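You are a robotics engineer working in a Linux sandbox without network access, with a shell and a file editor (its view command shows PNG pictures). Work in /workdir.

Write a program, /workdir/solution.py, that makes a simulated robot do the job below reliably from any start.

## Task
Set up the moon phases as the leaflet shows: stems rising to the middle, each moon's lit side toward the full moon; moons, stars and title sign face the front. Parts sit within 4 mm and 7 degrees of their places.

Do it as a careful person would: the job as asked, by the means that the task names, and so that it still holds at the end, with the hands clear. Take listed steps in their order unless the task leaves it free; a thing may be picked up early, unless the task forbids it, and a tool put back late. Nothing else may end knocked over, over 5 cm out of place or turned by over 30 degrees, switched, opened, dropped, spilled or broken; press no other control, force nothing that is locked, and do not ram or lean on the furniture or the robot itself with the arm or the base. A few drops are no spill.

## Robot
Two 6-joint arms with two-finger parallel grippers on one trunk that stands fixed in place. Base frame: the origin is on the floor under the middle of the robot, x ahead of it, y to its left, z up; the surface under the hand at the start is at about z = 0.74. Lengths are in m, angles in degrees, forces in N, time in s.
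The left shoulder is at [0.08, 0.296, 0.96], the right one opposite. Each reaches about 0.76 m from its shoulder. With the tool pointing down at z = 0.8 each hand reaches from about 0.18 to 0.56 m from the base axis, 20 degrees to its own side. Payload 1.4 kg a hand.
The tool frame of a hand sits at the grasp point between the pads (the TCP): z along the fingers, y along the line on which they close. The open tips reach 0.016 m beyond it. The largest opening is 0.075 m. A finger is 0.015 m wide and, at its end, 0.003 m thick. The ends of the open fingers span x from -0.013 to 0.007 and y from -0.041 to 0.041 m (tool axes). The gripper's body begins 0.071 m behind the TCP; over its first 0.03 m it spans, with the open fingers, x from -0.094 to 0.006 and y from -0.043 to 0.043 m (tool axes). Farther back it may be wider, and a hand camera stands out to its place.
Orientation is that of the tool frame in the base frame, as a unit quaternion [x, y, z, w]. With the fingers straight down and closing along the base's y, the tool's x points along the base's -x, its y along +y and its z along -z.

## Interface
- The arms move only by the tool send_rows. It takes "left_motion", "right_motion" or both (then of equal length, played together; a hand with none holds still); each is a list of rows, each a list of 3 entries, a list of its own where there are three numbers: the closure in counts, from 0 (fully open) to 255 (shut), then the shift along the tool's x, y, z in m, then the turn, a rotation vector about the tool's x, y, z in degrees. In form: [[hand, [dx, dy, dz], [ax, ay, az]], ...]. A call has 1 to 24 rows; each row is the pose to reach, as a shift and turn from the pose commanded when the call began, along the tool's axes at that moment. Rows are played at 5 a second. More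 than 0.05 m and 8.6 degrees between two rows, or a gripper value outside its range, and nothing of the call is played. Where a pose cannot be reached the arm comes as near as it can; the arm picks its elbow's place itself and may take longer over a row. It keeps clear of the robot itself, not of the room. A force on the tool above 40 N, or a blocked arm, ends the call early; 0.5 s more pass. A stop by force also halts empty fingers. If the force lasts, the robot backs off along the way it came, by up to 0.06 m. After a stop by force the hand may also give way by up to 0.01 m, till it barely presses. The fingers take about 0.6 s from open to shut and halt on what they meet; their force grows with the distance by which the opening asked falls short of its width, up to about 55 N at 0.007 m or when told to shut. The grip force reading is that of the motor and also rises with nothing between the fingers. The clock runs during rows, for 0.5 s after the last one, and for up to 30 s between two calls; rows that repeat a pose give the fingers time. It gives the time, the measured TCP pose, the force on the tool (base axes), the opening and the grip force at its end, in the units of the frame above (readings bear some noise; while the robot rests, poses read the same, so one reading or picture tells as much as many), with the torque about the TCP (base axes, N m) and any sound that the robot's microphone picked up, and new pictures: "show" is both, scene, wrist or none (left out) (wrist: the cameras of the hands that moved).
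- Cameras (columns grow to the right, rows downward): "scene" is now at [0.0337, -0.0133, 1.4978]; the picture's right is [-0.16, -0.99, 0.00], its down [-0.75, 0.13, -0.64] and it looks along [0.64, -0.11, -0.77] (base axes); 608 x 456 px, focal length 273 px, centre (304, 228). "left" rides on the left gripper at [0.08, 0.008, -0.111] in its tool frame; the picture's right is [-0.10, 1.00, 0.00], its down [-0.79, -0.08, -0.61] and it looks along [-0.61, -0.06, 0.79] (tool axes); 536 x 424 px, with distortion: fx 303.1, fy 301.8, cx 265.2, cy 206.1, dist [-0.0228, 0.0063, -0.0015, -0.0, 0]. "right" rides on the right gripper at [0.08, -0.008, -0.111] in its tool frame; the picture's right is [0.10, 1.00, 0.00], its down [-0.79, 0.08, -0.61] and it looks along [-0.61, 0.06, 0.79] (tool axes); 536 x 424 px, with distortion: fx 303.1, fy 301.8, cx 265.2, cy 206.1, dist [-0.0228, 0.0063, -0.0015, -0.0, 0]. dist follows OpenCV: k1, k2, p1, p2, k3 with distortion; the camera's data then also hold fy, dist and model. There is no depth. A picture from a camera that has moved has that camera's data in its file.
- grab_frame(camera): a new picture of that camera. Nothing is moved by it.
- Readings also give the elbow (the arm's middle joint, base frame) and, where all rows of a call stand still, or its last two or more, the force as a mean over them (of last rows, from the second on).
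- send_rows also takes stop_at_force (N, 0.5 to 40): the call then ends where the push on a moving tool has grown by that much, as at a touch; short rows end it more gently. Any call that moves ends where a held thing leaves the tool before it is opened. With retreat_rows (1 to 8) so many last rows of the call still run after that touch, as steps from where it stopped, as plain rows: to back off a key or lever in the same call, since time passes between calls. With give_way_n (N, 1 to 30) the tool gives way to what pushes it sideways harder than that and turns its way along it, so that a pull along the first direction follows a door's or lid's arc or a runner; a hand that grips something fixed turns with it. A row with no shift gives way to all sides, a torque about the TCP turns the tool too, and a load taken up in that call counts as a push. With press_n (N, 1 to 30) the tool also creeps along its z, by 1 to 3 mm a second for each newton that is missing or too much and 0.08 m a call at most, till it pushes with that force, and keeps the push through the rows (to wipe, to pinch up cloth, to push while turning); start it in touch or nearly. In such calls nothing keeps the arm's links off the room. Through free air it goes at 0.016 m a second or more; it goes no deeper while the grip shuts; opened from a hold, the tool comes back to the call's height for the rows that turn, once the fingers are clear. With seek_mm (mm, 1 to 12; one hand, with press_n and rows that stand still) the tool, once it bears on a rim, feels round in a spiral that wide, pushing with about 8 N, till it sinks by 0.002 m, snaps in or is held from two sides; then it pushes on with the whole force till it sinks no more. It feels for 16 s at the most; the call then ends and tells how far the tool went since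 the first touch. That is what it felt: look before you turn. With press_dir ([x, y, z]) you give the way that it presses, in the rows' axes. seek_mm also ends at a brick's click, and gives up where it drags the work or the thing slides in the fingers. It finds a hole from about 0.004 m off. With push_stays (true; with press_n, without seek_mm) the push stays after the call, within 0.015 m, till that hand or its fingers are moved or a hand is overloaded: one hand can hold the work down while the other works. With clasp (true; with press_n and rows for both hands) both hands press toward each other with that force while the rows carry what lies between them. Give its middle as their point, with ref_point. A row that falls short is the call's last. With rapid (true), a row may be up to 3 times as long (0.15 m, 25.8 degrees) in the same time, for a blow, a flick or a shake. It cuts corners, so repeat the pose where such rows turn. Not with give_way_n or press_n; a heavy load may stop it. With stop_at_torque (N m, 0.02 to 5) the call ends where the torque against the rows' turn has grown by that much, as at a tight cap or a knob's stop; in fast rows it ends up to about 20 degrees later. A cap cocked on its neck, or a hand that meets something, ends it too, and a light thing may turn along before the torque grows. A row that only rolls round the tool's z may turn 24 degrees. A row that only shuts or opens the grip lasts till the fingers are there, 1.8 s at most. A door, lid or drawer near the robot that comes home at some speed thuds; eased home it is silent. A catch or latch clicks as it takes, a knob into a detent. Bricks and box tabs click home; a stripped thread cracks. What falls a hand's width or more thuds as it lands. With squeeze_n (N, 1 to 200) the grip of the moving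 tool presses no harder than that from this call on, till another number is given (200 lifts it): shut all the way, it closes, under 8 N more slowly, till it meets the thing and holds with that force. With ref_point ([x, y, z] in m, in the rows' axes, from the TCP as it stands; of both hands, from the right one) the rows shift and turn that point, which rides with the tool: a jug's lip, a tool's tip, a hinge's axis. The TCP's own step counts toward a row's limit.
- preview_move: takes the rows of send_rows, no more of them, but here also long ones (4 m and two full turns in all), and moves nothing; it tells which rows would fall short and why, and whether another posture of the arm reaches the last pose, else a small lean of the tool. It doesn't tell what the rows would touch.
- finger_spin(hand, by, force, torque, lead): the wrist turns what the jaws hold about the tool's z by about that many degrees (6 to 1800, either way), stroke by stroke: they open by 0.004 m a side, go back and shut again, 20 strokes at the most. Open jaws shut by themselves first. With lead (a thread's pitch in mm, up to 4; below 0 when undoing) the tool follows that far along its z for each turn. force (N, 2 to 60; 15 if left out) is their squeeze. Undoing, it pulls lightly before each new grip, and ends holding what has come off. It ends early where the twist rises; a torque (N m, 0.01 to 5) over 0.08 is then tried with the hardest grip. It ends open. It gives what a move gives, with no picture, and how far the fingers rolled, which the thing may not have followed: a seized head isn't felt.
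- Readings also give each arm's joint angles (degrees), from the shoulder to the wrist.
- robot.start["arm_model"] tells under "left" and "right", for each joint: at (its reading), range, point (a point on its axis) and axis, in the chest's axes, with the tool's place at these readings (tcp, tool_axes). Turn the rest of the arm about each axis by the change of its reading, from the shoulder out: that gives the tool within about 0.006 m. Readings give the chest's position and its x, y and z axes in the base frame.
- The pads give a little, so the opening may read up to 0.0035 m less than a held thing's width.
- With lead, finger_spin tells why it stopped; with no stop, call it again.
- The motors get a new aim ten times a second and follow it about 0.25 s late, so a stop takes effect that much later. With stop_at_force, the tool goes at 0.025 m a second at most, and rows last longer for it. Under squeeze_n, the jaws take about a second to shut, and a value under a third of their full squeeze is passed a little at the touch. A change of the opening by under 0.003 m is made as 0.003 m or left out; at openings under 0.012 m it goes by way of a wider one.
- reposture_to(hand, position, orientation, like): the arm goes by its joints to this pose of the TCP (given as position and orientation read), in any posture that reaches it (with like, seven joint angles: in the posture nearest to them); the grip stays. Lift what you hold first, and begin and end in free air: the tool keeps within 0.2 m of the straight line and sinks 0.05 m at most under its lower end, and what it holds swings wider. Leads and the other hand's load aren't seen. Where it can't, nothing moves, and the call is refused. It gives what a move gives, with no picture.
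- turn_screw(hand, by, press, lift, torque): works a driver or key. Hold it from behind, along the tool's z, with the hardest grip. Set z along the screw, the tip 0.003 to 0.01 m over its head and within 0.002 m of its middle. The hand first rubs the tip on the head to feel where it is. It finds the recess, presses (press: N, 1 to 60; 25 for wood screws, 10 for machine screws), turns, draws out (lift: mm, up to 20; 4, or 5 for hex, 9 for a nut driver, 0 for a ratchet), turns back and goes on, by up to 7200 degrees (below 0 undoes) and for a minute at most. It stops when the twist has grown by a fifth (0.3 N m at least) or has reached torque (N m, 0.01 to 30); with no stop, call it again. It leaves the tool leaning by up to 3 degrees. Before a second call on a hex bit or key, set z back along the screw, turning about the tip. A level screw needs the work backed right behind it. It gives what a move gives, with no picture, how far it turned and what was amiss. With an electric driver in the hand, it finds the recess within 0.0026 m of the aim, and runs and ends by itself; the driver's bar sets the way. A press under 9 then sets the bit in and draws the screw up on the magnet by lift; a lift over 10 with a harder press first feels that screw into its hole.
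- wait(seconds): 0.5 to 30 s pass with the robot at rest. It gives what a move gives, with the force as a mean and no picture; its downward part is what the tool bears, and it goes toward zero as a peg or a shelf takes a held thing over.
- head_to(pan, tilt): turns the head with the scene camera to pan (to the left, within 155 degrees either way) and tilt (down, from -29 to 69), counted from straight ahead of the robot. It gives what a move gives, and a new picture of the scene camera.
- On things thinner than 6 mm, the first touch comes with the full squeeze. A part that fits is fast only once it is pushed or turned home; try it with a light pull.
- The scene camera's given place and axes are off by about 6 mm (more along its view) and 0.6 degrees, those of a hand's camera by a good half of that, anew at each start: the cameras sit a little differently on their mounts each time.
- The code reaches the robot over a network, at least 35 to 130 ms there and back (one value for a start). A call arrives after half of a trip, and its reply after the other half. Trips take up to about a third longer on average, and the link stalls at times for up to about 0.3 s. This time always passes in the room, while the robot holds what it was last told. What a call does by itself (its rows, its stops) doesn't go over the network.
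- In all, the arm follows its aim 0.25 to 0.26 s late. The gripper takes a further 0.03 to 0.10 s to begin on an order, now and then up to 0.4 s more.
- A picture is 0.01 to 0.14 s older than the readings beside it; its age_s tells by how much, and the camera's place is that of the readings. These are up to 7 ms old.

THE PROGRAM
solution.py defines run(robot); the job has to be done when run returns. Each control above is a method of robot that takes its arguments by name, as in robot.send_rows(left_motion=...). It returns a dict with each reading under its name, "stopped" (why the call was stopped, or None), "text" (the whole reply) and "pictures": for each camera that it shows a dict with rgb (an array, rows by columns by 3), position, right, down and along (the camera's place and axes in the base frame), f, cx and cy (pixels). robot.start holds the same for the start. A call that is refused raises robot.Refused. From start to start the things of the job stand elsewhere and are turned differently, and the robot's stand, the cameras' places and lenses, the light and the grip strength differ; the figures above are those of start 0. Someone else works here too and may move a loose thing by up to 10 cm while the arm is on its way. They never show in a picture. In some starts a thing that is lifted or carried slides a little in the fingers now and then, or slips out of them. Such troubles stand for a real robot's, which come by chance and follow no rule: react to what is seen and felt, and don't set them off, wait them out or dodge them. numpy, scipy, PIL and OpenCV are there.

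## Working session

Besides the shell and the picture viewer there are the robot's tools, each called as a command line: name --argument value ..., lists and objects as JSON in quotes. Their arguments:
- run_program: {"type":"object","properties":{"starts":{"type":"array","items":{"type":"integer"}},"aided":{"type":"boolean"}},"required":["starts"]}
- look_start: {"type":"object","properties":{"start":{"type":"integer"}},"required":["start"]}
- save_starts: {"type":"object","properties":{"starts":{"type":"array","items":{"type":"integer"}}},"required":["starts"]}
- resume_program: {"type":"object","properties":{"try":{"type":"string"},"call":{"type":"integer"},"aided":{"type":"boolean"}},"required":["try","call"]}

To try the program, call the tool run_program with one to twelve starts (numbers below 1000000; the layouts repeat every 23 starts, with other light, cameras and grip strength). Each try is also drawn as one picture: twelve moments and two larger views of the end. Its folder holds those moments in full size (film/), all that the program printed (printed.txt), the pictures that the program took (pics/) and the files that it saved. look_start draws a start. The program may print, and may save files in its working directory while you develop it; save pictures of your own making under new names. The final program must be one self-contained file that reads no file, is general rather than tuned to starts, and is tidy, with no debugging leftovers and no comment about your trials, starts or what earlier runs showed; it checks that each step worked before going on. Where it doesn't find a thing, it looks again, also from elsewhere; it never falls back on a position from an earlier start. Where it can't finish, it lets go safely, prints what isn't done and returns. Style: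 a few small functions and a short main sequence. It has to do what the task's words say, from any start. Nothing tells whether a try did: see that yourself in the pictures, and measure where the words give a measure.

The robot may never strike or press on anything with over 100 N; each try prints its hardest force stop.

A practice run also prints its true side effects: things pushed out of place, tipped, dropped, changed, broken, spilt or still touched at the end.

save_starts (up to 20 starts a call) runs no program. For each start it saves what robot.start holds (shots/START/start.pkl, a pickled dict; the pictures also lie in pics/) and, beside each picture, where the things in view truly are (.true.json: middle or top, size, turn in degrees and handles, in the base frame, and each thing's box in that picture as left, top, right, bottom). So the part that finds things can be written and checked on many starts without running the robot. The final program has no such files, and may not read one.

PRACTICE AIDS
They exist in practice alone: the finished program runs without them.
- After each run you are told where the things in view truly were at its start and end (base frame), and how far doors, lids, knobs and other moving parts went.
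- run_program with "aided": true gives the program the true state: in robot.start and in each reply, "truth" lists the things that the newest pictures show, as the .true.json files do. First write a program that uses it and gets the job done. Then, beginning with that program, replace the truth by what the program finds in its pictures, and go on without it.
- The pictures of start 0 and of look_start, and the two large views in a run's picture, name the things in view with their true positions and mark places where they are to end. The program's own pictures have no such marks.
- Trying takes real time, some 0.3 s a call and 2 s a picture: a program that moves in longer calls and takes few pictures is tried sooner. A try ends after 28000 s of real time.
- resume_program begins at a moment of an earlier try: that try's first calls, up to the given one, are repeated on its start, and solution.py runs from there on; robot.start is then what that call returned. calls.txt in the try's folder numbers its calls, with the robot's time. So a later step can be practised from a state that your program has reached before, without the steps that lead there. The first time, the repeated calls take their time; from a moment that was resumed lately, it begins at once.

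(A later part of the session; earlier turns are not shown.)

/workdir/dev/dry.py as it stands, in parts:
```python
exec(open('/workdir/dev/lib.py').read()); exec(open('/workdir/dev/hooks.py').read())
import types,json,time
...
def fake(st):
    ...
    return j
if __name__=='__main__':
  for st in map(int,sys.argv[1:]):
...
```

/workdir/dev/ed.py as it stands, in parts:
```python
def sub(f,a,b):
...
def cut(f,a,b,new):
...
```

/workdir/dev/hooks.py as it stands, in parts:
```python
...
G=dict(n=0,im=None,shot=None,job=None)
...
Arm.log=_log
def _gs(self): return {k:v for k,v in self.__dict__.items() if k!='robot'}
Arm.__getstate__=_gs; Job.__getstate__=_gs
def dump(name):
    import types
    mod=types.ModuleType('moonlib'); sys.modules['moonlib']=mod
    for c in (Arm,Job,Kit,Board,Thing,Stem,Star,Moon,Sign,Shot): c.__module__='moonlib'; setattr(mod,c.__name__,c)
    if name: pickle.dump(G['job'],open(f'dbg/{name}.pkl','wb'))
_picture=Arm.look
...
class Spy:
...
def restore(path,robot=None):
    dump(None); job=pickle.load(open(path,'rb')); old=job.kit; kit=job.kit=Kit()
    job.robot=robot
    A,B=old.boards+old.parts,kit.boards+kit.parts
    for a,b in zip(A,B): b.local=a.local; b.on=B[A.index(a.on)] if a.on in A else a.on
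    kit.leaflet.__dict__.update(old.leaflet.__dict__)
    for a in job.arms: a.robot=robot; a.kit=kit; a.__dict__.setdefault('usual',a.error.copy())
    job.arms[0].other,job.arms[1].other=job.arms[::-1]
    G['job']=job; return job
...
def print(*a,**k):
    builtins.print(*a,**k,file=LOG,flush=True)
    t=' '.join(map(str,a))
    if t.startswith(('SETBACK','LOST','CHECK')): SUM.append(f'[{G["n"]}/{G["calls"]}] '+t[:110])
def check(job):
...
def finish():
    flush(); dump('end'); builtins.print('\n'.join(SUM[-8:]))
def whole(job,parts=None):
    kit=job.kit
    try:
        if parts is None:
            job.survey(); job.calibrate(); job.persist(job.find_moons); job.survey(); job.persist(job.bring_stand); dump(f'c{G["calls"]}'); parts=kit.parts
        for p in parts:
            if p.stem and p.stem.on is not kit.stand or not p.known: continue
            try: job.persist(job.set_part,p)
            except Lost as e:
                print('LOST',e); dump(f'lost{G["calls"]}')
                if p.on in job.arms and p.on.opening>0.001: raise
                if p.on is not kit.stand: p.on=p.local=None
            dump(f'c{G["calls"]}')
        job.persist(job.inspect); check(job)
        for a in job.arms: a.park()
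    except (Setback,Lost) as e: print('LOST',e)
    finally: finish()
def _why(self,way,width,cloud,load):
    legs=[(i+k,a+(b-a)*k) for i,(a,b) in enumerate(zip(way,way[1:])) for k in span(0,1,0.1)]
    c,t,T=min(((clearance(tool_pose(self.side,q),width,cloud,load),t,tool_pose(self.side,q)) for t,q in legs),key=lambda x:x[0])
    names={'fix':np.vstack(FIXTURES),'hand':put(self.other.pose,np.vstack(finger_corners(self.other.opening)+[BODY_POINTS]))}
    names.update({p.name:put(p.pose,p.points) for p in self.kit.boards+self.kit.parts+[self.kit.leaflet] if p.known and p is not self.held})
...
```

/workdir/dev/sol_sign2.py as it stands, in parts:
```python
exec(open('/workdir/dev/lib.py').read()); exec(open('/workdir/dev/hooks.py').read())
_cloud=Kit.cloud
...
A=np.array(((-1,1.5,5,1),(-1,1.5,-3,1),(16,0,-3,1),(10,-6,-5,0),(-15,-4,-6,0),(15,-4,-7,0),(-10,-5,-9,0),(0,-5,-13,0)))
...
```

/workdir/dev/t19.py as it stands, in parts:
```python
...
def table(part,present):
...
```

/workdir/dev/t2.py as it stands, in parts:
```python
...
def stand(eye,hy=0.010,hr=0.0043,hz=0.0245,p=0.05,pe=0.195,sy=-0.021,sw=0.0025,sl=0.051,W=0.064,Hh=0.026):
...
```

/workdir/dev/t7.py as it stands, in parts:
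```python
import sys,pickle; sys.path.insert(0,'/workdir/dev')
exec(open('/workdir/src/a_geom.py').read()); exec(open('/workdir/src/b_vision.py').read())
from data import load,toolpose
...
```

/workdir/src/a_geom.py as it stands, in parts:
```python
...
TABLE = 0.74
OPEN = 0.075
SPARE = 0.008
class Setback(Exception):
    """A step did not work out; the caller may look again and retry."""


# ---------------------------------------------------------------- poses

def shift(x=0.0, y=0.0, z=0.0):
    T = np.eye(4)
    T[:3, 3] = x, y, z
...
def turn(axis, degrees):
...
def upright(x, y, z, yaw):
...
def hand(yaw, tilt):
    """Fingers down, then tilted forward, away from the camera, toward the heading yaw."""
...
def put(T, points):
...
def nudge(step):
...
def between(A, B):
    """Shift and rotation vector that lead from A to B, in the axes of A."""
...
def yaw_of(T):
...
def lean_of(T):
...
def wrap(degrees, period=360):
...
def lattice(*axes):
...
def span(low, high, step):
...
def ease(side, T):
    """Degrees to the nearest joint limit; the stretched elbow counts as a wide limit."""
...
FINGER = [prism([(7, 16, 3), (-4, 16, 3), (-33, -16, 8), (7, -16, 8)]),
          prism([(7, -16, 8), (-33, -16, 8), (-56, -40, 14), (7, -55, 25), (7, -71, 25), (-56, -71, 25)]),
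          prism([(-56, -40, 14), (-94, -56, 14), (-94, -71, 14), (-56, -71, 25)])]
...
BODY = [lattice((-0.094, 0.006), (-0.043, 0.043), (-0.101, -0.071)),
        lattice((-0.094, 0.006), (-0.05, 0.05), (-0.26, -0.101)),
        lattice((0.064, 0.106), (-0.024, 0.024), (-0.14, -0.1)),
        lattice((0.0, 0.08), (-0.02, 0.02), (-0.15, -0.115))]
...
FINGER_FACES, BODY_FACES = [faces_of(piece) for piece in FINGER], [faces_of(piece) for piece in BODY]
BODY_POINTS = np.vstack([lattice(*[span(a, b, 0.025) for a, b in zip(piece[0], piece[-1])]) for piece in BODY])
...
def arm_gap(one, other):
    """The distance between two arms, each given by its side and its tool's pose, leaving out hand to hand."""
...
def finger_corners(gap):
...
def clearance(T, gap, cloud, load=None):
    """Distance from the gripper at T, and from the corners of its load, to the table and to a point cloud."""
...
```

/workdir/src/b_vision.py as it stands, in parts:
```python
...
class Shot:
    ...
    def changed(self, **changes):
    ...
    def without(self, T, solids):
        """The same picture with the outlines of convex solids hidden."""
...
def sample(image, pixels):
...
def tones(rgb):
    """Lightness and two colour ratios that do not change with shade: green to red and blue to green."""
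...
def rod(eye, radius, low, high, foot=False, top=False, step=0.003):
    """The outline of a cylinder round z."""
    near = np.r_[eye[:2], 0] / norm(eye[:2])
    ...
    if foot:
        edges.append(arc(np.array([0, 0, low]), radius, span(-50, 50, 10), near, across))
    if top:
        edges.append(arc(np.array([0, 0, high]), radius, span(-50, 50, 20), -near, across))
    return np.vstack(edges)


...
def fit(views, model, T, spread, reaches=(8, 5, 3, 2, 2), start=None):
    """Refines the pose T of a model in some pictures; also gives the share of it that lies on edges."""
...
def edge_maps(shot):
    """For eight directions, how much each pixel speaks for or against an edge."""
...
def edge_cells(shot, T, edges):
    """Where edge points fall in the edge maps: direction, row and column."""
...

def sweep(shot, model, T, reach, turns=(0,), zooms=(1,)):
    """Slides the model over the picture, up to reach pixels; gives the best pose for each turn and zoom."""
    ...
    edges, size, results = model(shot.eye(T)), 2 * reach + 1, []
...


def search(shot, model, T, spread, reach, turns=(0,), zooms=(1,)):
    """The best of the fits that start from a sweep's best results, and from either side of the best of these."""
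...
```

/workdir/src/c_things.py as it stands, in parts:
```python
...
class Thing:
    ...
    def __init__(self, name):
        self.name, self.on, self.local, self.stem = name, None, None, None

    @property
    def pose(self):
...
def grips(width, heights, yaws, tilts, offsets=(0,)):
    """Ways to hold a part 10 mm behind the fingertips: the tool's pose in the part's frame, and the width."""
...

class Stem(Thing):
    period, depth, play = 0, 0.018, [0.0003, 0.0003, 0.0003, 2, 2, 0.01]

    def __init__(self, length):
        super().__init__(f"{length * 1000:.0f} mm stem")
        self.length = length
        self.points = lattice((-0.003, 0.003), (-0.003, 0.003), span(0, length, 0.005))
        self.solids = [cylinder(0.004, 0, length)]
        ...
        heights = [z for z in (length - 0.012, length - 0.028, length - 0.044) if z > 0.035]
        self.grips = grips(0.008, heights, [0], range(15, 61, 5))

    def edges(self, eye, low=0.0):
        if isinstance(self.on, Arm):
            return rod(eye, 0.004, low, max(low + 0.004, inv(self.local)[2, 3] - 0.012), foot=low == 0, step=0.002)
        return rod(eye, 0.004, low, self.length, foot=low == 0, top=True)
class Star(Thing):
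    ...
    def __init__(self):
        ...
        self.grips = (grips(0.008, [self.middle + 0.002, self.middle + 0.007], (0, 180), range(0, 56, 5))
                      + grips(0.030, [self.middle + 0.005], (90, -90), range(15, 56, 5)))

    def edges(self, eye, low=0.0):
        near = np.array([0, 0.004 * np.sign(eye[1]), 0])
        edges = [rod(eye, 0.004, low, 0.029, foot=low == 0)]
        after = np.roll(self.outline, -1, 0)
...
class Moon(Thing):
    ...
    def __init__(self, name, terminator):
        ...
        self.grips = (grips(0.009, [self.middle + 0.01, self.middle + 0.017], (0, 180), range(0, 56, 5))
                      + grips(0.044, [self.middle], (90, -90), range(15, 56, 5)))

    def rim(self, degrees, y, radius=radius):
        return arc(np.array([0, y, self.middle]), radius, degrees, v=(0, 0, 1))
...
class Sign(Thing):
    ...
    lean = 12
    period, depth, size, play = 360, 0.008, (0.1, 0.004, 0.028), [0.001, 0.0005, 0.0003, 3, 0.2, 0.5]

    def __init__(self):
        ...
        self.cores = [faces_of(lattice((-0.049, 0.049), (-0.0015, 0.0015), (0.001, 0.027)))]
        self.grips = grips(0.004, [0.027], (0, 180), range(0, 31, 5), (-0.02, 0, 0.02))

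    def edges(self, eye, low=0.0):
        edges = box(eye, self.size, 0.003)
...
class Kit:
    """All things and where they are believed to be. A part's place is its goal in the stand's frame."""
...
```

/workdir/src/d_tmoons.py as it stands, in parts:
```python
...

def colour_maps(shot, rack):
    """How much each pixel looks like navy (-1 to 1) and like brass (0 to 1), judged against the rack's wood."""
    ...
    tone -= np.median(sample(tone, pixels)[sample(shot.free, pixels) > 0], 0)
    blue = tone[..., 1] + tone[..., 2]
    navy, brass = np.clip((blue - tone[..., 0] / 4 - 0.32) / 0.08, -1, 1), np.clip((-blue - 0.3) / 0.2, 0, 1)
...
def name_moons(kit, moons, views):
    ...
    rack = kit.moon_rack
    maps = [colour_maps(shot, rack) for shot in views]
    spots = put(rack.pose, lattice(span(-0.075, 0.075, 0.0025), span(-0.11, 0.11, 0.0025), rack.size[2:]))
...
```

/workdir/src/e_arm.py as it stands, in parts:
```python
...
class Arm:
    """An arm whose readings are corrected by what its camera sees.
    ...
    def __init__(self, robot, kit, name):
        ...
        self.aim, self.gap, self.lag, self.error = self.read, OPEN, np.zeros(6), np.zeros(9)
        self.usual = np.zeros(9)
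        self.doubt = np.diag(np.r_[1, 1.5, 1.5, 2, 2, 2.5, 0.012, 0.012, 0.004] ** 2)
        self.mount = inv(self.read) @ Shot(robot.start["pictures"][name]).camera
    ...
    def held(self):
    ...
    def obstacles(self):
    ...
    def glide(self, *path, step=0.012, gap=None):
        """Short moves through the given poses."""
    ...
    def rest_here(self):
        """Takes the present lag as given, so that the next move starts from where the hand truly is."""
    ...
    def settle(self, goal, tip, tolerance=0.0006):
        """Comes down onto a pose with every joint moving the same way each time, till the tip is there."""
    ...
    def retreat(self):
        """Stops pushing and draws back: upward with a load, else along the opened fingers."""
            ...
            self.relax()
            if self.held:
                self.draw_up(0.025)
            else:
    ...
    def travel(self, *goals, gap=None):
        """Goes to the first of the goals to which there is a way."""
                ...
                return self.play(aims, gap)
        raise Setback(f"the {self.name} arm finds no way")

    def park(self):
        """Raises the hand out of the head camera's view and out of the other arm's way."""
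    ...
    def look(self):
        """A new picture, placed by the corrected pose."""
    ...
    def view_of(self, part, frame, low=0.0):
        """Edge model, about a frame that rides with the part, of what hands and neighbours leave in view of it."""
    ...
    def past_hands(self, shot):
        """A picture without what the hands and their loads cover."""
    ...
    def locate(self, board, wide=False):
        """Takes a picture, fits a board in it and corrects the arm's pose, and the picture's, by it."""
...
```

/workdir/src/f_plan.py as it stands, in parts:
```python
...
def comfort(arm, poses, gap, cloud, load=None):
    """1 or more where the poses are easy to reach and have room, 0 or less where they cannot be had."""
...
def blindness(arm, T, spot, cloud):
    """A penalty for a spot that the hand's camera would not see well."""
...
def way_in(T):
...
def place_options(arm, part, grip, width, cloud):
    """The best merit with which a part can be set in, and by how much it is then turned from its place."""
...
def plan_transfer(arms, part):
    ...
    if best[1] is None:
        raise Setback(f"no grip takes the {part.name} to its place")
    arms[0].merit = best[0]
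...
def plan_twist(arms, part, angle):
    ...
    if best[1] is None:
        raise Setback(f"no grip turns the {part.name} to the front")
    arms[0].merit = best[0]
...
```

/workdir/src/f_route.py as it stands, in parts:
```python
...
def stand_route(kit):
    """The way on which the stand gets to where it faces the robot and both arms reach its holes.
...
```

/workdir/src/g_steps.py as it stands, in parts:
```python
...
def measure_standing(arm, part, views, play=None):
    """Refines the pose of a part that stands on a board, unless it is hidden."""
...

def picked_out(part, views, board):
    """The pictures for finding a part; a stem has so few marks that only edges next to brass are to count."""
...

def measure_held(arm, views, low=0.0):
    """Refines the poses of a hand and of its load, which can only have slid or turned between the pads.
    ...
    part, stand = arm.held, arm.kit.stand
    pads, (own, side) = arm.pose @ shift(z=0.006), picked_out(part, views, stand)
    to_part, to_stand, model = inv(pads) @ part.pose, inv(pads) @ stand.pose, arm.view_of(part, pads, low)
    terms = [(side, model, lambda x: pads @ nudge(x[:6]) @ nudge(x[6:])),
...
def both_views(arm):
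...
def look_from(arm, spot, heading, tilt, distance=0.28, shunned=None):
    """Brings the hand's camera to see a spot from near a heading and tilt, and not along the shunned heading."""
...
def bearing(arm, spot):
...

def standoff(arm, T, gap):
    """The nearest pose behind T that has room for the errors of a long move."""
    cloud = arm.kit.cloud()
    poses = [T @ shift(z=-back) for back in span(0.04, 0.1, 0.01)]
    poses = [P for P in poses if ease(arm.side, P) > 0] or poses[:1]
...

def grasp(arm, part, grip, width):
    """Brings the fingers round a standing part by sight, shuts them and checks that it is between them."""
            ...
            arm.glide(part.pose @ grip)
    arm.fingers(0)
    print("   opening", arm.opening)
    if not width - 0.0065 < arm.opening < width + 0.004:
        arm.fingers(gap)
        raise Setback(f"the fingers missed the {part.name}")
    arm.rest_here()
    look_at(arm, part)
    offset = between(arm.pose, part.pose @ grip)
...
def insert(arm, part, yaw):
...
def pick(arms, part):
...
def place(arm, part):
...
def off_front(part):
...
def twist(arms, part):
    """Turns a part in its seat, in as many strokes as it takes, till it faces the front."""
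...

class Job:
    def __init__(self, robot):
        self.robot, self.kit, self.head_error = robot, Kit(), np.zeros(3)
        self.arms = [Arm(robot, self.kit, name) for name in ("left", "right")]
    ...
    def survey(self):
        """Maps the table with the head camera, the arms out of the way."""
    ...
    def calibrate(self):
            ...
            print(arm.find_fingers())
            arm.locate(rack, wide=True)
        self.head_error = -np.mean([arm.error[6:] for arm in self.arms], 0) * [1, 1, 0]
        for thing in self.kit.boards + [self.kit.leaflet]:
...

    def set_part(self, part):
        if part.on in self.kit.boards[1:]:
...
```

View /workdir/v/a.png

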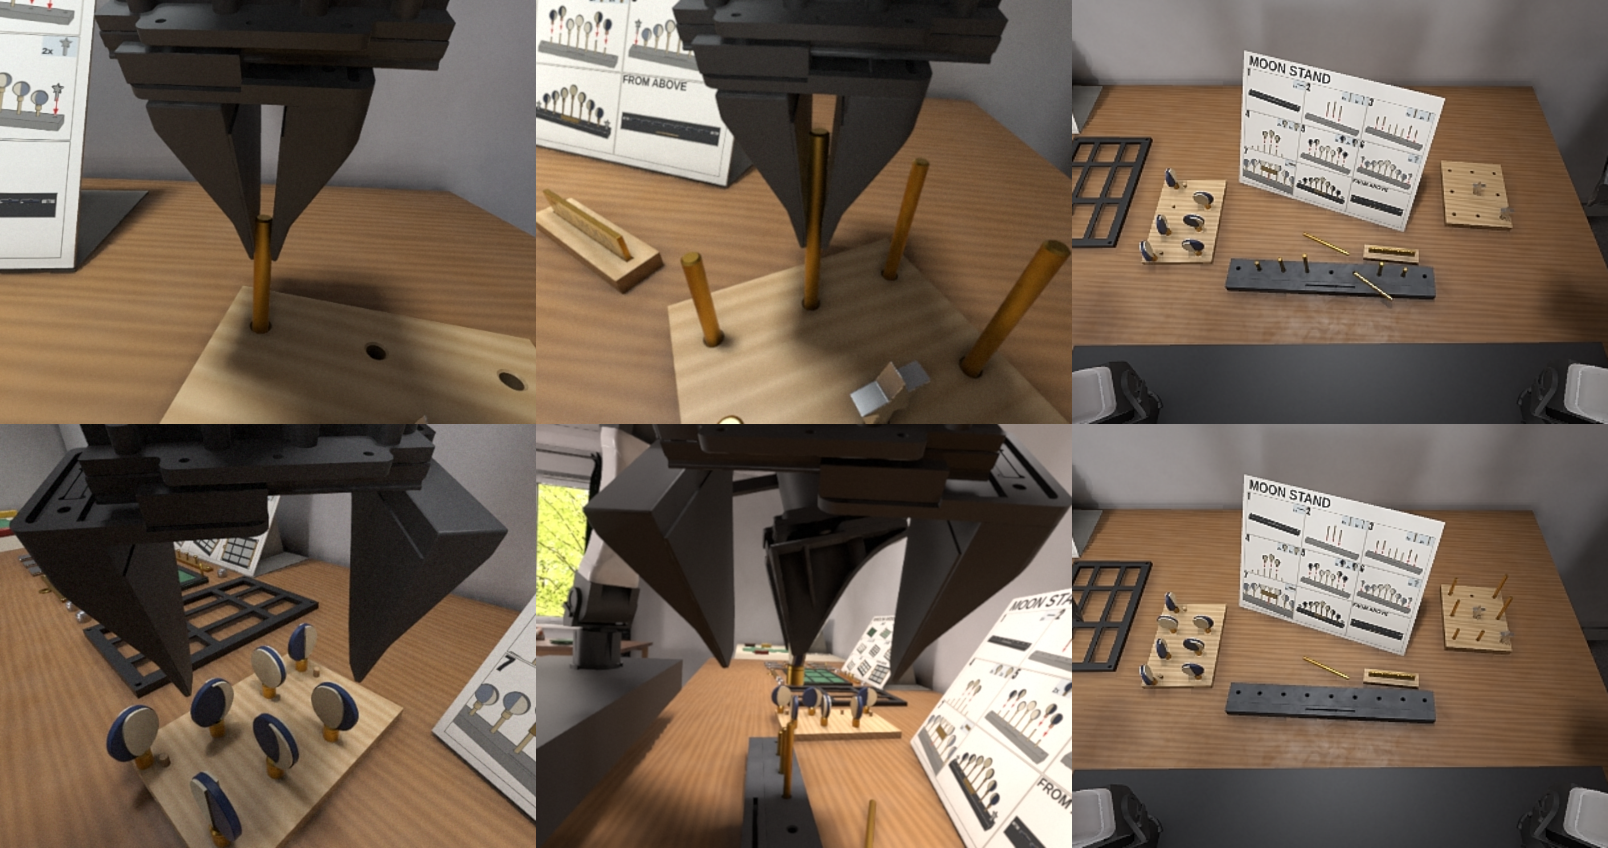

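```bash
cd /workdir; cat > /tmp/e3.py <<'EOF'
import sys; sys.path.insert(0,'/workdir/dev')
from ed import *
# vision
sub('b_vision.py',"radius, span(-50, 50, 10), near, across))","radius, span(-50, 50, 10), near * np.sign(eye[2] - low), across))")
sub('b_vision.py',"span(-50, 50, 20), -near, across))","span(-50, 50, 20), near * np.sign(high - eye[2]), across))")
cut('b_vision.py','def sweep(','def search(','''def slider(shot, reach):
    """A function that gives the votes for edges in a pose, for every shift in the picture of up to reach pixels."""
    maps, size = np.pad(edge_maps(shot), [(0, 0)] + [(2 * reach, 2 * reach)] * 2), 2 * reach + 1

    def slid(T, edges):
        cells, total = edge_cells(shot, T, edges) + [0, reach, reach], np.zeros((size, size), np.float32)
        inside = ((cells >= 0) & (cells < np.array(maps.shape) - [0, 2 * reach, 2 * reach])).all(1)
        for k, v, u in cells[inside]:
            total += maps[k, v:v + size, u:u + size]
        return total, inside
    return slid


def sweep(shot, model, T, reach, turns=(0,), zooms=(1,)):
    """Slides the model over the picture, up to reach pixels; gives the best pose for each turn and zoom."""
    slid, edges, results = slider(shot, reach), model(shot.eye(T)), []
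    for angle, zoom in itertools.product(turns, zooms):
        M = turn("z", angle) @ inv(shot.camera) @ T
        M[:3, 3] /= zoom
        total, inside = slid(shot.camera @ M, edges)
        if inside.any():
            slide = np.array(np.unravel_index(total.argmax(), total.shape))[::-1] - reach
            M[:2, 3] += slide / shot.focal * np.median(put(M, edges[inside, :3])[:, 2])
            results.append((total.max(), shot.camera @ M))
    return [M for _, M in sorted(results, key=lambda r: -r[0])]


def hunt(views, model, centre, attitudes, shifts):
    """Tries a model about a centre in each attitude with all shifts; gives the best pose for each, the best first."""
    offsets = [(shot.pixels(shift(*centre), shifts) - shot.pixels(np.eye(4), centre)).round().astype(int) for shot in views]
    reach, results = min(abs(np.array(offsets)).max(), 110), []
    sliders = [slider(shot, reach) for shot in views]
    cells = [(offset.clip(-reach, reach) + reach) @ [1, 2 * reach + 1] for offset in offsets]
    for attitude in attitudes:
        T, total = shift(*centre) @ attitude, 0
        for shot, slid, cell in zip(views, sliders, cells):
            eye = shot.eye(T)
            edges = model(eye)
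            broadside = norm(np.cross(edges[:, 3:], eye / norm(eye)), axis=1)
            total += slid(T, edges[np.diff(np.cumsum(broadside).round(), prepend=0) > 0])[0].take(cell)
        results.append((total.max(), shift(*shifts[total.argmax()]) @ T))
    return [T for _, T in sorted(results, key=lambda r: -r[0])]


''')
# things
sub('c_things.py','''class Stem(Thing):
''','''def passing_grips(width, heights, yaws, depth, frame=np.eye(4)):
    """Ways to take a lying part at one end with the very fingertips, only to pass it to the other hand."""
    tilts = [side * tilt for side in (1, -1) for tilt in range(60, 121, 10)]
    return [(frame @ T @ shift(z=depth - 0.01), width) for T, _ in grips(width, heights, yaws, tilts)]


class Stem(Thing):
''')
sub('c_things.py',"""        self.grips = grips(0.008, heights, [0], range(15, 61, 5))
""","""        self.grips = grips(0.008, heights, [0], range(15, 61, 5))
        self.passing_grips = passing_grips(0.008, np.arange(0.009, length / 2 - 0.012, 0.016), range(0, 360, 10), 0.004)
""")
sub('c_things.py',"        self.length = length\n","        self.length, self.middle = length, length / 2\n")
sub('c_things.py',"        if isinstance(self.on, Arm):\n","        if isinstance(self.on, Arm) and not self.passing:\n")
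sub('c_things.py',"        self.name, self.on, self.local, self.stem = name, None, None, None\n","        self.name, self.on, self.local, self.stem, self.passing = name, None, None, None, False\n")
sub('c_things.py',"""(90, -90), range(15, 56, 5)))

    def edges(self, eye, low=0.0):
        near = np.array""","""(90, -90), range(15, 56, 5)))
        self.passing_grips = passing_grips(0.008, [0.008], range(0, 360, 10), 0.004)

    def edges(self, eye, low=0.0):
        near = np.array""")
sub('c_things.py',"""                      + grips(0.044, [self.middle], (90, -90), range(15, 56, 5)))
""","""                      + grips(0.044, [self.middle], (90, -90), range(15, 56, 5)))
        self.passing_grips = passing_grips(0.014, [0.006], range(0, 360, 10), 0.007)
""")
sub('c_things.py',"""    period, depth, size, play = 360, 0.008, (0.1""","""    period, depth, middle, size, play = 360, 0.008, 0.014, (0.1""")
sub('c_things.py',"""(-0.02, 0, 0.02))
""","""(-0.02, 0, 0.02))
        self.passing_grips = passing_grips(0.028, (-0.04, 0.04), (90, -90), 0.002, shift(z=0.014) @ turn("y", 90))
""")
# colours
cut('d_tmoons.py','def colour_maps','    blue = tone','''def board_tone(shot, board):
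    pixels = shot.pixels(board.pose, board.points)[:, None]
    return np.median(tones(sample(shot.rgb, pixels))[sample(shot.free, pixels) > 0], 0)


def colour_maps(shot, wood):
    """How much each pixel looks like navy (-1 to 1) and like brass (0 to 1), judged against a board's tone."""
    tone = tones(shot.rgb) - wood
''')
sub('d_tmoons.py',"colour_maps(shot, rack) for","colour_maps(shot, board_tone(shot, rack)) for")
cut('g_steps.py','def picked_out','def measure_held','''def by_brass(shot, tone):
    """The picture with only those edges counting that lie next to brass."""
    return shot.changed(likely=cv2.dilate(colour_maps(shot, tone)[..., 1], np.ones((3, 3))))


''')
sub('g_steps.py',"    pads, (own, side) = arm.pose @ shift(z=0.006), picked_out(part, views, stand)\n","    pads = arm.pose @ shift(z=0.006)\n    own, side = [by_brass(shot, board_tone(shot, stand)) for shot in views] if isinstance(part, Stem) else views\n")
sub('g_steps.py',"            arm.locate(rack, wide=True)\n","            arm.wood = board_tone(arm.past_hands(arm.locate(rack, wide=True)), rack)\n")
sub('e_arm.py',"        self.usual = np.zeros(9)\n","        self.usual, self.wood = np.zeros(9), None\n")
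s=open('/workdir/src/g_steps.py').read(); i=s.index('class Job:')
open('/workdir/src/i_job.py','w').write('\n\n# ---------------------------------------------------------------- the job\n\n'+s[i:]); open('/workdir/src/g_steps.py','w').write(s[:i].rstrip()+'\n')
EOF
python /tmp/e3.py
cat > src/h_loose.py <<'EOF'


# ---------------------------------------------------------------- parts that have fallen

def new_spots(kit, before, after, last_seen):
    """Spots where the head camera sees outlines that were not there before and that no known part explains."""
    for part in kit.parts:
        if part.known and part.on not in kit.boards[1:]:
            after = after.without(part.pose, part.solids)
    old, new = [norm(cv2.morphologyEx(tones(shot.rgb), cv2.MORPH_GRADIENT, np.ones((3, 3))), axis=2) for shot in (before, after)]
    spots = lattice(MAP_X, MAP_Y, [TABLE + 0.012]).reshape(len(MAP_X), len(MAP_Y), 3)
    gain = sample(np.clip(new - cv2.dilate(old, np.ones((3, 3))) - 0.05, 0, 0.3) * after.free, after.pixels(np.eye(4), spots))
    gain = cv2.GaussianBlur(gain, (0, 0), 0.02 / CELL) / (1 + (norm((spots - last_seen)[..., :2], axis=2) / 0.2) ** 2)
    for _ in range(3):
        spot = spots.reshape(-1, 3)[gain.argmax()]
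        print("   new spot", spot, gain.max() * 1000)
        gain[norm(spots - spot, axis=2) < 0.06] = 0
        yield spot


def glances(arm):
    """Pictures from where the hand is and from two steps aside, where there is room for them."""
    here, cloud, views = arm.pose, arm.obstacles(), [arm.look()]
    arm.rest_here()
    steps = [here @ turn("z", angle) @ shift(0.035, 0, -0.01) @ turn("z", -angle) for angle in range(0, 360, 30)]
    rooms = np.array([min(arm.room(T, arm.gap, cloud), ease(arm.side, T) / 300, 0.02) for T in steps])
    first = np.minimum(rooms, np.roll(rooms, 3)).argmax()
    for k in (first, first - 3):
        if rooms[k] > 0.008:
            arm.glide(steps[k])
            views.append(arm.look())
    arm.glide(here)
    return views


def showing(arm, part, views):
    """The pictures without the hands and the other parts; of brass parts only edges next to brass count."""
    for shot in views:
        shot = shot.without(shot.camera @ inv(arm.mount), finger_corners(arm.opening) + BODY[:1])
        for other in arm.kit.parts:
            if other is not part and other.known:
                shot = shot.without(other.pose, other.solids)
        yield by_brass(shot, arm.wood) if isinstance(part, (Stem, Sign)) else shot


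def pin_down(views, part, model, T, reach, wobble):
    """The pose of a part that lies within reach and about wobble degrees of T, and the share of it that is seen there."""
    centre = put(T, [0, 0, part.middle])
    turns = np.random.default_rng(0).normal(0, np.radians(wobble), (60, 3)) * [1, 1, part.period > 0]
    attitudes = [shift(*-centre) @ T @ shift(z=part.middle) @ nudge([0, 0, 0, *step]) @ shift(z=-part.middle) for step in turns]
    starts = hunt(views, model, centre, attitudes, lattice(*[span(-reach, reach, 0.0015)] * 3))[:3]
    return max([fit(views, model, M, [0.004, 0.004, 0.004, 4, 4, 4 if part.period else 0.01], (4, 3, 2, 2)) for M in starts],
               key=lambda found: found[1])


def find_near(arm, part, spot, heading):
    """Looks for a part round a spot, lying, leaning or standing; gives its pose, or None."""
    board = min(arm.kit.boards, key=lambda b: norm(put(b.pose, b.points) - spot, axis=1).min())
    look_from(arm, spot, bearing(arm, spot) + heading, 0, 0.25)
    with suppress(Setback):
        arm.locate(board)
    views = list(showing(arm, part, glances(arm)))
    attitudes = [turn("z", 360 * a) @ turn("x", 90 * b ** 3) @ turn("z", 360 * c) @ turn("x", 90 if d < 0.5 else -90)
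                 for a, b, c, d in np.random.default_rng(0).random((1200, 4))] + [turn("z", yaw) for yaw in range(0, 360, 6)]
    shifts = lattice(*[span(-0.055, 0.055, 0.0018)] * 2, span(-0.016, 0.044, 0.004))
    starts = hunt(views, part.edges, np.r_[spot[:2], TABLE + 0.02], [A @ shift(z=-part.middle) for A in attitudes], shifts)
    seen, quality = max([pin_down(views, part, part.edges, T, 0.008, 5) for T in starts[:30:5]], key=lambda found: found[1])
    print("   found", part.name, quality, put(seen, [0, 0, part.middle]) * 1000, lean_of(seen))
    return seen if quality > 0.55 else None


FINGER_POINTS = np.vstack([P[(P @ faces[:, :3].T + faces[:, 3]).max(1) < 0.001] for piece, faces in zip(FINGER, FINGER_FACES)
                           for P in [lattice(*[span(a, b, 0.005) for a, b in zip(piece.min(0), piece.max(0))])]])


def takeovers(taker, part, hold, hold_width):
    """The grips, the best first, with which a hand can take a part from the other one's hold and set it in its place."""
    kit, aloft, options = taker.kit, shift(z=1.5), []
    fingers = [(FINGER_POINTS + [0, hold_width / 2, 0]) * [1, side, 1] for side in (1, -1)]
    giver = put(aloft @ hold, np.vstack(fingers + [BODY_POINTS]))
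    there = near(kit.cloud(part, part.stem), kit.stand.pose @ part.place)
    for grip, width in part.grips:
        placing = place_options(taker, part, grip, width, there)[0]
        for yaw in range(0, 360, 30) if part.period == 0 else [0]:
            T = aloft @ turn("z", yaw) @ grip
            room = min(clearance(P, width + 3 * SPARE, giver) for P in way_in(T)) if placing > -0.5 else 0
            if room > 0.006:
                hidden = blindness(taker, T @ shift(z=-0.03), put(T, [0, 0, 0.01]), giver)
                options.append((placing + min(room, 0.02) / 0.02 - min(hidden, 1) - 5 * width, yaw, grip, width))
    return sorted(options, key=lambda option: -option[0])


def plan_retrieval(arms, part):
    """The arm and grip that take a loose part, and whether it then has to be passed to the other hand."""
    kit, options = arms[0].kit, []
    cloud, ends = near(kit.cloud(), part.pose), [np.eye(4), shift(z=2 * part.middle) @ turn("x", 180)]
    there = near(kit.cloud(part, part.stem), kit.stand.pose @ part.place)
    poses = [part.pose @ end for end in ends[:1 + isinstance(part, Stem)]]
    direct = [(P @ turn("z", yaw), grip, width, False) for P in poses for grip, width in part.grips
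              for yaw in (range(0, 360, 20) if part.period == 0 else [0])]
    for arm, (P, grip, width, passing) in itertools.product(arms, direct + [(P, *g, True) for P in poses for g in part.passing_grips]):
        T = P @ grip
        if T[2, 2] < -0.5:
            raised = shift(z=0.007 * passing) @ T
            score = min(comfort(arm, way_in(raised) + [shift(z=0.04) @ T], width + 1.5 * SPARE, cloud), 0.8)
            if score > 0.3:
                hidden = min(blindness(arm, T @ shift(z=-0.03), put(T, [0, 0, 0.008]), near(kit.cloud(part), T)), 1)
                options.append((score - 0.3 * hidden - abs(T[2, 1]) - 0.2 * passing, arm, P, grip, width, passing))
    for _, arm, P, grip, width, passing in sorted(options, key=lambda option: -option[0])[:60:2]:
        if takeovers(arm.other, part, grip, width) if passing else place_options(arm, part, grip, width, there)[0] > -0.3:
            return arm, P, grip, width, passing
    raise Blocked(f"no grip takes the fallen {part.name}")


def plan_handover(giver, part):
    """The pose in which a part is held out, and the turn, grip and width with which the other hand takes it."""
    taker, hold, cloud = giver.other, inv(part.local), giver.kit.cloud(part)
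    spots = lattice((0.3, 0.36), (-0.06, 0, 0.06), (1.0, 1.06))
    poses = np.array([pose(R, spot) for R in Rotation.random(700, 0) for spot in spots])

    def easy(arm, grip):
        return np.minimum(ease(arm.side, poses @ grip), ease(arm.side, poses @ grip @ shift(z=-0.07)) + 4)
    giving, options = easy(giver, hold), []
    for merit, yaw, grip, width in takeovers(taker, part, hold, giver.opening)[:40]:
        both = np.minimum(giving, easy(taker, turn("z", yaw) @ grip))
        options += [(merit + min(both[i], 25) / 25, poses[i], yaw, grip, width) for i in np.argsort(-both)[:3] if both[i] > 8]
    for _, P, yaw, grip, width in sorted(options, key=lambda option: -option[0]):
        hands = [(giver.side, P @ hold), (taker.side, P @ turn("z", yaw) @ grip)]
        if arm_gap(*hands) > 0.04 and min(clearance(T @ shift(z=-back), OPEN, cloud) for _, T in hands for back in (0, 0.07)) > 0.03:
            return P, yaw, grip, width
    raise Setback(f"the {part.name} cannot be passed on")


def take_loose(arm, part, grip, width, spare, press=0.0):
    """Grips a part that is on no board, going by the sight of the part alone."""
    gap, model = width + spare, arm.other.view_of(part, part.pose) if part.on else part.edges
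    arm.travel(standoff(arm, part.pose @ grip, gap, 0.06), gap=gap)
    views = list(showing(arm, part, glances(arm)))
    seen, quality = pin_down(views, part, model, part.pose, 0.024, 3)
    arm.log(f"loose {quality:.2f} {len(views)}", between(part.pose, seen))
    for back in (0.035, 0.018):
        if quality < 0.45:
            raise Setback(f"the {part.name} is not where it was")
        arm.glide(seen @ grip @ shift(z=-back))
        arm.settle(seen @ grip @ shift(z=-back), [0, 0, 0], 0.001)
        views += showing(arm, part, [arm.look()])
        was = seen
        seen, quality = fit(views, model, seen, [0.002, 0.002, 0.002, 2, 2, 2 if part.period else 0.01], (4, 3, 2, 2))
        arm.log(f"loose {quality:.2f}", between(was, seen))
    arm.glide(seen @ grip, shift(z=-press) @ seen @ grip, step=0.004)
    shut_on(arm, part, width, gap)
    offset = between(arm.pose, seen @ grip)
    arm.log("in hand", offset)
    part.on, part.local = arm, nudge(offset * [1, 0, 1, 0, 1, 0]) @ inv(grip)


def retrieve(arms, part):
    arm, part.local, grip, width, passing = plan_retrieval(arms, part)
    print("retrieve", part.name, arm.name, passing, grip[:3, 3] * 1000, (part.pose @ grip)[2, :3])
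    arm.other.park()
    take_loose(arm, part, grip, width, 1.5 * SPARE, 0.005 * passing)
    part.passing = passing
    arm.glide(shift(z=0.04) @ arm.pose, step=0.006)


def hand_over(giver, part):
    held_out, yaw, grip, width = plan_handover(giver, part)
    print("hand over", held_out[:3, 3], yaw, grip[:3, 3] * 1000, width, lean_of(grip @ turn("y", 180)))
    giver.other.park()
    giver.travel(held_out @ inv(part.local))
    part.local = part.local @ turn("z", yaw)
    take_loose(giver.other, part, grip, width, 3 * SPARE)
    part.passing = False
    giver.fingers(giver.opening + 2 * SPARE)
    giver.glide(giver.pose @ shift(z=-0.06))
    giver.park()
EOF
cat > /tmp/e4.py <<'EOF'
import sys; sys.path.insert(0,'/workdir/dev')
from ed import *
sub('a_geom.py','''retry."""

''','''retry."""


class Blocked(Setback):
    """There is no room for a step as things stand; it may be tried again after others."""

''')
sub('g_steps.py',"def standoff(arm, T, gap):","def standoff(arm, T, gap, least=0.04):")
sub('g_steps.py',"span(0.04, 0.1, 0.01)]","span(least, 0.1, 0.01)]")
sub('g_steps.py',"""    arm.fingers(0)
    print("   opening", arm.opening)
    if not width - 0.0065 < arm.opening < width + 0.004:
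        arm.fingers(gap)
        raise Setback(f"the fingers missed the {part.name}")
    arm.rest_here()
""","""    shut_on(arm, part, width, gap)
""")
sub('g_steps.py',"def grasp(arm","""def shut_on(arm, part, width, gap):
    arm.fingers(0)
    print("   opening", arm.opening)
    if not max(width - 0.0065, 0.001) < arm.opening < width + 0.004:
        arm.fingers(gap)
        raise Setback(f"the fingers missed the {part.name}")
    arm.rest_here()


def grasp(arm""")
EOF
python /tmp/e4.py; grep -h "opening" runs/03[35]*/dbg/log.txt runs/028*/dbg/log.txt | sort | uniq -c | sort -k3 -n | head -12; tail -3 runs/035_start11/dbg/log.txt | cut -c1-400
```

```text
      5    opening 0.0032
      3    opening 0.0033
      1    opening 0.0034
      4    opening 0.0064
      1    opening 0.0065
     16    opening 0.0066
     21    opening 0.0067
     18    opening 0.0068
      3    opening 0.0069
      5    opening 0.007
      2    opening 0.0071
      1    opening 0.0076
  [12] r slotted block q 0.69 [ 0.7  3.4 -1.4  0.9  1.6 -0.3]
  [12] r in hand [ 2.  -0.4 -2.4 -0.  -1.7  0.1]
TEXT 52 stopped in row 7 (right hand): the held thing left the tool; the commanded pose is now the measured one
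```

```bash
cd /workdir; cat > /tmp/e5.py <<'EOF'
import sys; sys.path.insert(0,'/workdir/dev')
from ed import *
sub('a_geom.py','''after others."""

''','''after others."""


class Missing(Setback):
    """A part is not where it was believed to be."""

    def __init__(self, part):
        super().__init__(f"the {part.name} is not where it was")
        self.part = part

''')
sub('g_steps.py','raise Setback(f"the {part.name} is not where it was")','raise Missing(part)')
sub('g_steps.py','raise Setback(f"the fingers missed the {part.name}")','raise Missing(part)')
sub('h_loose.py','raise Setback(f"the {part.name} is not where it was")','raise Missing(part)')
sub('e_arm.py','raise Setback(f"the {self.name} arm finds no way")','raise Blocked(f"the {self.name} arm finds no way")')
sub('f_plan.py','raise Setback(f"no grip takes','raise Blocked(f"no grip takes')
sub('f_plan.py','raise Setback(f"no grip turns','raise Blocked(f"no grip turns')
sub('e_arm.py',"            if self.held:\n                self.draw_up","            if self.held and self.opening > 0.0015:\n                self.draw_up")
sub('c_things.py',"""        self.name, self.on, self.local, self.stem, self.passing = name, None, None, None, False
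""","""        self.name, self.on, self.local, self.stem = name, None, None, None
        self.passing, self.last_seen, self.seats = False, None, []

    def lose(self):
        self.last_seen, self.on, self.local, self.passing = self.pose, None, None, False
""")
cut('h_loose.py','def new_spots','def glances','''def new_spots(kit, before, after, last_spot):
    """Spots where the head camera sees outlines that were not there before and that no known part explains."""
    for part in kit.parts:
        if part.known and part.on not in kit.boards[1:]:
            after = after.without(part.pose, part.solids)
    spots, square = lattice(MAP_X, MAP_Y, [TABLE + 0.012]).reshape(len(MAP_X), len(MAP_Y), 3), np.ones((3, 3))
    old, new = [sample(norm(cv2.morphologyEx(tones(shot.rgb), cv2.MORPH_GRADIENT, square), axis=2) * free,
                       shot.pixels(np.eye(4), spots)) for shot, free in ((before, 1), (after, after.free))]
    gain = cv2.GaussianBlur(np.clip(new - cv2.dilate(old, square) - 0.05, 0, 0.3), (0, 0), 0.02 / CELL)
    gain /= 1 + (norm((spots - last_spot)[..., :2], axis=2) / 0.2) ** 2
    for _ in range(3):
        spot = spots.reshape(-1, 3)[gain.argmax()]
        print("   new spot", spot * 1000, gain.max() * 1000)
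        gain[norm(spots - spot, axis=2) < 0.06] = 0
        yield spot


''')
cut('h_loose.py','def find_near','FINGER_POINTS =','''def find_near(arm, part, spot, heading):
    """Looks for a part round a spot, in a seat, lying or leaning; notes where it is, if it is there."""
    board = min(arm.kit.boards, key=lambda b: norm(put(b.pose, b.points) - spot, axis=1).min())
    arm.other.park()
    look_from(arm, spot, bearing(arm, spot) + heading, 0, 0.25)
    with suppress(Setback):
        arm.locate(board)
    views, middle = list(showing(arm, part, glances(arm))), shift(z=part.middle)
    uprights = [turn("z", yaw) @ inv(middle) for yaw in range(0, 360, 6)]
    fallen = [turn("z", 360 * a) @ turn("x", 90 * b ** 3) @ turn("z", 360 * c) @ turn("x", 90 if d < 0.5 else -90) @ inv(middle)
              for a, b, c, d in np.random.default_rng(0).random((1200, 4))]
    shifts = lattice(*[span(-0.055, 0.055, 0.0018)] * 2, span(-0.016, 0.044, 0.004))
    starts = hunt(views, part.edges, np.r_[spot[:2], TABLE + 0.02], fallen + uprights, shifts)[:30:5]
    for board, local in part.seats:
        starts += hunt(views, part.edges, (board.pose @ local @ middle)[:3, 3], uprights, lattice(*[(-0.002, 0, 0.002)] * 3))[:1]
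    seen, quality = max([pin_down(views, part, part.edges, T, 0.008, 5) for T in starts], key=lambda found: found[1])
    print("   found", part.name, quality, put(seen, [0, 0, part.middle]) * 1000, lean_of(seen))
    if quality > 0.55:
        part.local = seen
        for board, local in part.seats:
            if norm((seen @ middle - board.pose @ local @ middle)[:3, 3]) < 0.004 and abs(seen[2, 2]) > 0.985:
                yaw = yaw_of(part.last_seen) + wrap(yaw_of(seen) - yaw_of(part.last_seen), 180)
                part.on, part.local = board, upright(*local[:3, 3], yaw - yaw_of(board.pose))


''')
s=open('/workdir/src/h_loose.py').read()+'''

def lay_down(arm, part):
    """Lets go of a part just above a free spot of the table."""
    cloud, load, options = arm.obstacles(), put(part.local, part.points), []
    hull = np.vstack(finger_corners(arm.opening) + BODY + [load])
    for x, y, yaw, tilt in itertools.product(span(0.24, 0.5, 0.04), span(-0.2, 0.4, 0.05), (-60, 0, 60), (0, 20)):
        T = shift(x, y * arm.side) @ hand(yaw, tilt)
        T[2, 3] = TABLE + 0.004 - put(T, hull)[:, 2].min()
        free = cdist(put(T, load), cloud).min()
        if min(ease(arm.side, T), ease(arm.side, shift(z=0.04) @ T)) > 5 and clearance(T, 0.05, cloud) > 0.0035:
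            options.append((min(free, 0.08) - abs(y) / 50, T))
    arm.travel(*[shift(z=0.04) @ T for _, T in sorted(options, key=lambda option: -option[0])[:6]])
    arm.rest_here()
    arm.glide(shift(z=-0.045) @ arm.pose, step=0.005)
    part.lose()
    arm.retreat()
'''
open('/workdir/src/h_loose.py','w').write(s)
cut('i_job.py','    def set_part','',''' 
    def prepare(self):
        for step in (self.survey, self.calibrate, self.find_moons, self.survey, self.bring_stand):
            self.persist(step)
        self.first_sight = self.survey()
        for part in self.kit.parts:
            part.seats = [(part.on, part.local), (self.kit.stand, part.place)]

    def find_part(self, part):
        """Searches where a part was last seen and where the head camera sees something new, from several sides."""
        last = put(part.last_seen, [0, 0, part.middle])
        news = list(new_spots(self.kit, self.first_sight, self.survey(), last))
        seats = [put(board.pose @ local, [0, 0, part.middle]) for board, local in part.seats]
        spots = [seat for seat in seats if norm(seat - last) < 0.01] + [news[0], np.r_[last[:2], TABLE + 0.02]] + news[1:]
        for heading, spot in itertools.product((0, 50, -50), spots):
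            with suppress(Blocked):
                find_near(self.arms[int(spot[1] < 0)], part, spot, heading)
            if part.known:
                return
        raise Blocked(f"the {part.name} is nowhere to be seen")

    def seated(self, part):
        return part.on is self.kit.stand and part.local[2, 3] < part.place[2, 3] + 0.0035 and lean_of(part.local) < 7

    def done(self, part):
        return self.seated(part) and abs(off_front(part)) < 3.5

    def set_part(self, part):
        if not part.known:
            self.find_part(part)
        if part.on is None:
            retrieve(self.arms, part)
        elif part.on in self.kit.boards and not self.seated(part):
            pick(self.arms, part)
        if part.passing:
            hand_over(part.on, part)
        if part.on in self.arms:
            place(part.on, part)
        twist(self.arms, part)

    def build(self):
        """Sets the parts in their order. One that is blocked waits till another is set."""
        tries, waiting = dict.fromkeys(self.kit.parts, 0), []
        while True:
            ready = [part for part in self.kit.parts if not self.done(part) and tries[part] < 7 and part not in waiting
                     and (part.stem is None or self.done(part.stem))]
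            if not ready:
                return
            part = ready[0]
            tries[part] += 1
            try:
                self.set_part(part)
                waiting.clear()
            except Setback as setback:
                self.recover(setback, part)
                if part.on in self.arms and tries[part] in (4, 7):
                    self.persist(lay_down, part.on, part)
                elif part.on not in self.arms and isinstance(setback, Blocked):
                    tries[part] -= part.known
                    waiting.append(part)

    def inspect(self):
        """Looks at the stand with both hands and measures every part on it."""
        stand = self.kit.stand
        for arm in self.arms:
            arm.park()
        for arm in self.arms:
            spot = put(stand.pose, [-0.08 * arm.side, 0, 0.07])
            look_from(arm, spot, bearing(arm, spot), 5, 0.25)
        views = both_views(self.arms[0])
        for part in self.kit.parts:
            if part.on is stand:
                measure_standing(self.arms[0], part, views, [*part.play[:2], 0.002, *part.play[3:]])
                self.arms[0].log("final " + part.name, between(part.place, part.local))

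    def recover(self, setback, part=None):
        """Draws back, notes what has gone missing and maps the table anew."""
        print("SETBACK", setback)
        if isinstance(setback, Missing) and setback.part is part:
            if part.on not in self.arms:
                part.lose()
        for arm in self.arms:
            arm.retreat()
            if arm.held and arm.opening < 0.0015:
                arm.held.lose()
            arm.error = arm.usual.copy()
        self.survey()

    def persist(self, step, *args):
        for _ in range(3):
            try:
                return step(*args)
            except Setback as setback:
                self.recover(setback)
        return step(*args)
''')
sub('i_job.py',"\n \n","\n")
sub('i_job.py',"self.robot, self.kit, self.head_error = robot, Kit(), np.zeros(3)","self.robot, self.kit, self.head_error, self.first_sight = robot, Kit(), np.zeros(3), None")
EOF
python /tmp/e5.py
python - <<'EOF'
s=open('/workdir/dev/hooks.py').read()
i=s.index('def whole('); j=s.index('def _why')
s=s[:i]+'''_set_part=Job.set_part
def set_part(self,p):
    dump(f'c{G["calls"]}')
    if G.get('only') is not None and self.kit.parts.index(p) not in G['only']: raise StopIteration
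    print('PART',G['calls'],self.kit.parts.index(p),p.name); return _set_part(self,p)
Job.set_part=set_part
def whole(job,fresh=True):
    try:
        if fresh: job.prepare()
        job.build(); job.persist(job.inspect); check(job)
        for a in job.arms: a.park()
    except Setback as e: print('LOST',e)
    except StopIteration: pass
    finally: finish()
G['drop']={}
_play=Arm.play
def play(self,aims,gap=None):
    p=self.held; i=p and self.kit.parts.index(p)
    if p and i in G['drop'] and sys._getframe(2).f_code.co_name=='insert' and sys._getframe(1).f_code.co_name=='travel':
        k=max(1,int(G['drop'].pop(i)*len(aims))); _play(self,aims[:k]); _play(self,[self.aim]*3,self.opening+0.006); _play(self,[self.aim]*4,0)
        raise Setback(f'dev drop of {p.name} from {(p.pose[:3,3]*1000).round()}')
    return _play(self,aims,gap)
Arm.play=play
_find_near=find_near
def find_near(arm,part,*a):
    n=G['n']; _find_near(arm,part,*a); key={Stem:'stem',Moon:part.name,Star:'star',Sign:'sign'}[type(part)]
    for t in G['truth'].get(arm.name,[]):
        if key in t['name'] and 'rack' not in t['name'] and t['tilt']>8: print('      TRUE',t['name'],np.array(t['centre'])*1000,t['tilt'])
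'''+s[j:]
s=s.replace("b.local=a.local; b.on=B[A.index(a.on)] if a.on in A else a.on","b.local=a.local; b.on=B[A.index(a.on)] if a.on in A else a.on; b.passing=getattr(a,'passing',False); b.last_seen=getattr(a,'last_seen',None); b.seats=[(B[A.index(x)],l) for x,l in getattr(a,'seats',[])]")
s=s.replace("t.startswith(('SETBACK','LOST','CHECK'))","t.startswith(('SETBACK','LOST','CHECK'))").replace("SUM[-8:]","SUM[-12:]")
s=s.replace("def _gs(self): return {k:v for k,v in self.__dict__.items() if k!='robot'}","def _gs(self): return {k:v for k,v in self.__dict__.items() if k!='robot' and (k!='first_sight' or G.get('full'))}")
s=s.replace("    if name: pickle.dump","    G['full']=name and not name[0].isdigit()\n    if name: pickle.dump")
s=s.replace("Arm.__getstate__=_gs;","Thing.__getstate__=lambda s:{k:v for k,v in s.__dict__.items() if 'grips' not in k}\nArm.__getstate__=_gs;")
open('/workdir/dev/hooks.py','w').write(s)
EOF
cat > solution.py <<'EOF'
exec(open('/workdir/dev/lib.py').read()); exec(open('/workdir/dev/hooks.py').read())
def run(robot):
    G['drop']={0:0.45,1:0.1,2:0.7}; G['only']=[0,1,2]
    G['job']=Job(Spy(robot)); whole(G['job'])
EOF
cat > dev/t21.py <<'EOF'
exec(open('/workdir/dev/dry.py').read().split("if __name__")[0])
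print=builtins.print
rng=np.random.default_rng(1)
for st in map(int,sys.argv[1:]):
    j=fake(st); k=j.kit; j.survey(); route,gain=stand_route(k)
    if gain>1.5: k.stand.local=route[-1]
    for i in (0,5,9,14,16):
        p=k.parts[i]
        for q in k.parts[:i]: q.on,q.local=k.stand,q.place
        if not p.known: continue
        for _ in range(2):
            while True:
                c=p.seats[0] if p.seats else p.pose[:2,3]; p.seats=[c]; u=rng.random(); xy=c*u+(1-u)*k.stand.pose[:2,3]+rng.normal(0,0.04,2)
                T=upright(*xy,TABLE+{Stem:0.004,Moon:0.006,Star:0.004,Sign:0.002}[type(p)],rng.random()*360)@turn('x',90)@shift(z=-p.middle)
                if cdist(put(T,p.points)[:,:2],k.cloud(p)[:,:2]).min()>0.006: break
            p.on,p.local=None,T; t=time.time()
            try:
                arm,P,g,w,passing=plan_retrieval(j.arms,p); t1=time.time()-t; p.on,p.local=arm,inv(g); arm.opening=w; r=''
                if passing: H,yaw,g2,w2=plan_handover(arm,p); r=f'{H[:3,3]} ease {ease(arm.side,H@g):.0f} {ease(-arm.side,H@turn("z",yaw)@g2):.0f} w {w2}'
                print(st,p.name,xy,arm.name,passing,(P@g)[2,:3],r,'%.0f %.0f s'%(t1,time.time()-t))
            except Setback as e: print(st,p.name,xy,'%.0f'%yaw_of(T),e)
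EOF
export OMP_NUM_THREADS=1; python dev/t21.py 9 > /tmp/a.txt 2>&1 & python dev/t21.py 11 > /tmp/b.txt 2>&1; wait; cat /tmp/a.txt /tmp/b.txt
```

```text
Traceback (most recent call last):
  File "/workdir/dev/t21.py", line 5, in <module>
    j=fake(st); k=j.kit; j.survey(); route,gain=stand_route(k)
                         ~~~~~~~~^^
  File "<string>", line 57, in <lambda>
  File "/workdir/src/e_arm.py", line 179, in park
    self.travel(tool_pose(self.side, rest))
    ~~~~~~~~~~~^^^^^^^^^^^^^^^^^^^^^^^^^^^^
  File "/workdir/src/e_arm.py", line 172, in travel
    return self.play(aims, gap)
           ~~~~~~~~~^^^^^^^^^^^
  File "<string>", line 15, in play
KeyError: 'rows'
Traceback (most recent call last):
  File "/workdir/dev/t21.py", line 5, in <module>
    j=fake(st); k=j.kit; j.survey(); route,gain=stand_route(k)
                         ~~~~~~~~^^
  File "<string>", line 57, in <lambda>
  File "/workdir/src/e_arm.py", line 179, in park
    self.travel(tool_pose(self.side, rest))
    ~~~~~~~~~~~^^^^^^^^^^^^^^^^^^^^^^^^^^^^
  File "/workdir/src/e_arm.py", line 172, in travel
    return self.play(aims, gap)
           ~~~~~~~~~^^^^^^^^^^^
  File "<string>", line 15, in play
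KeyError: 'rows'
```

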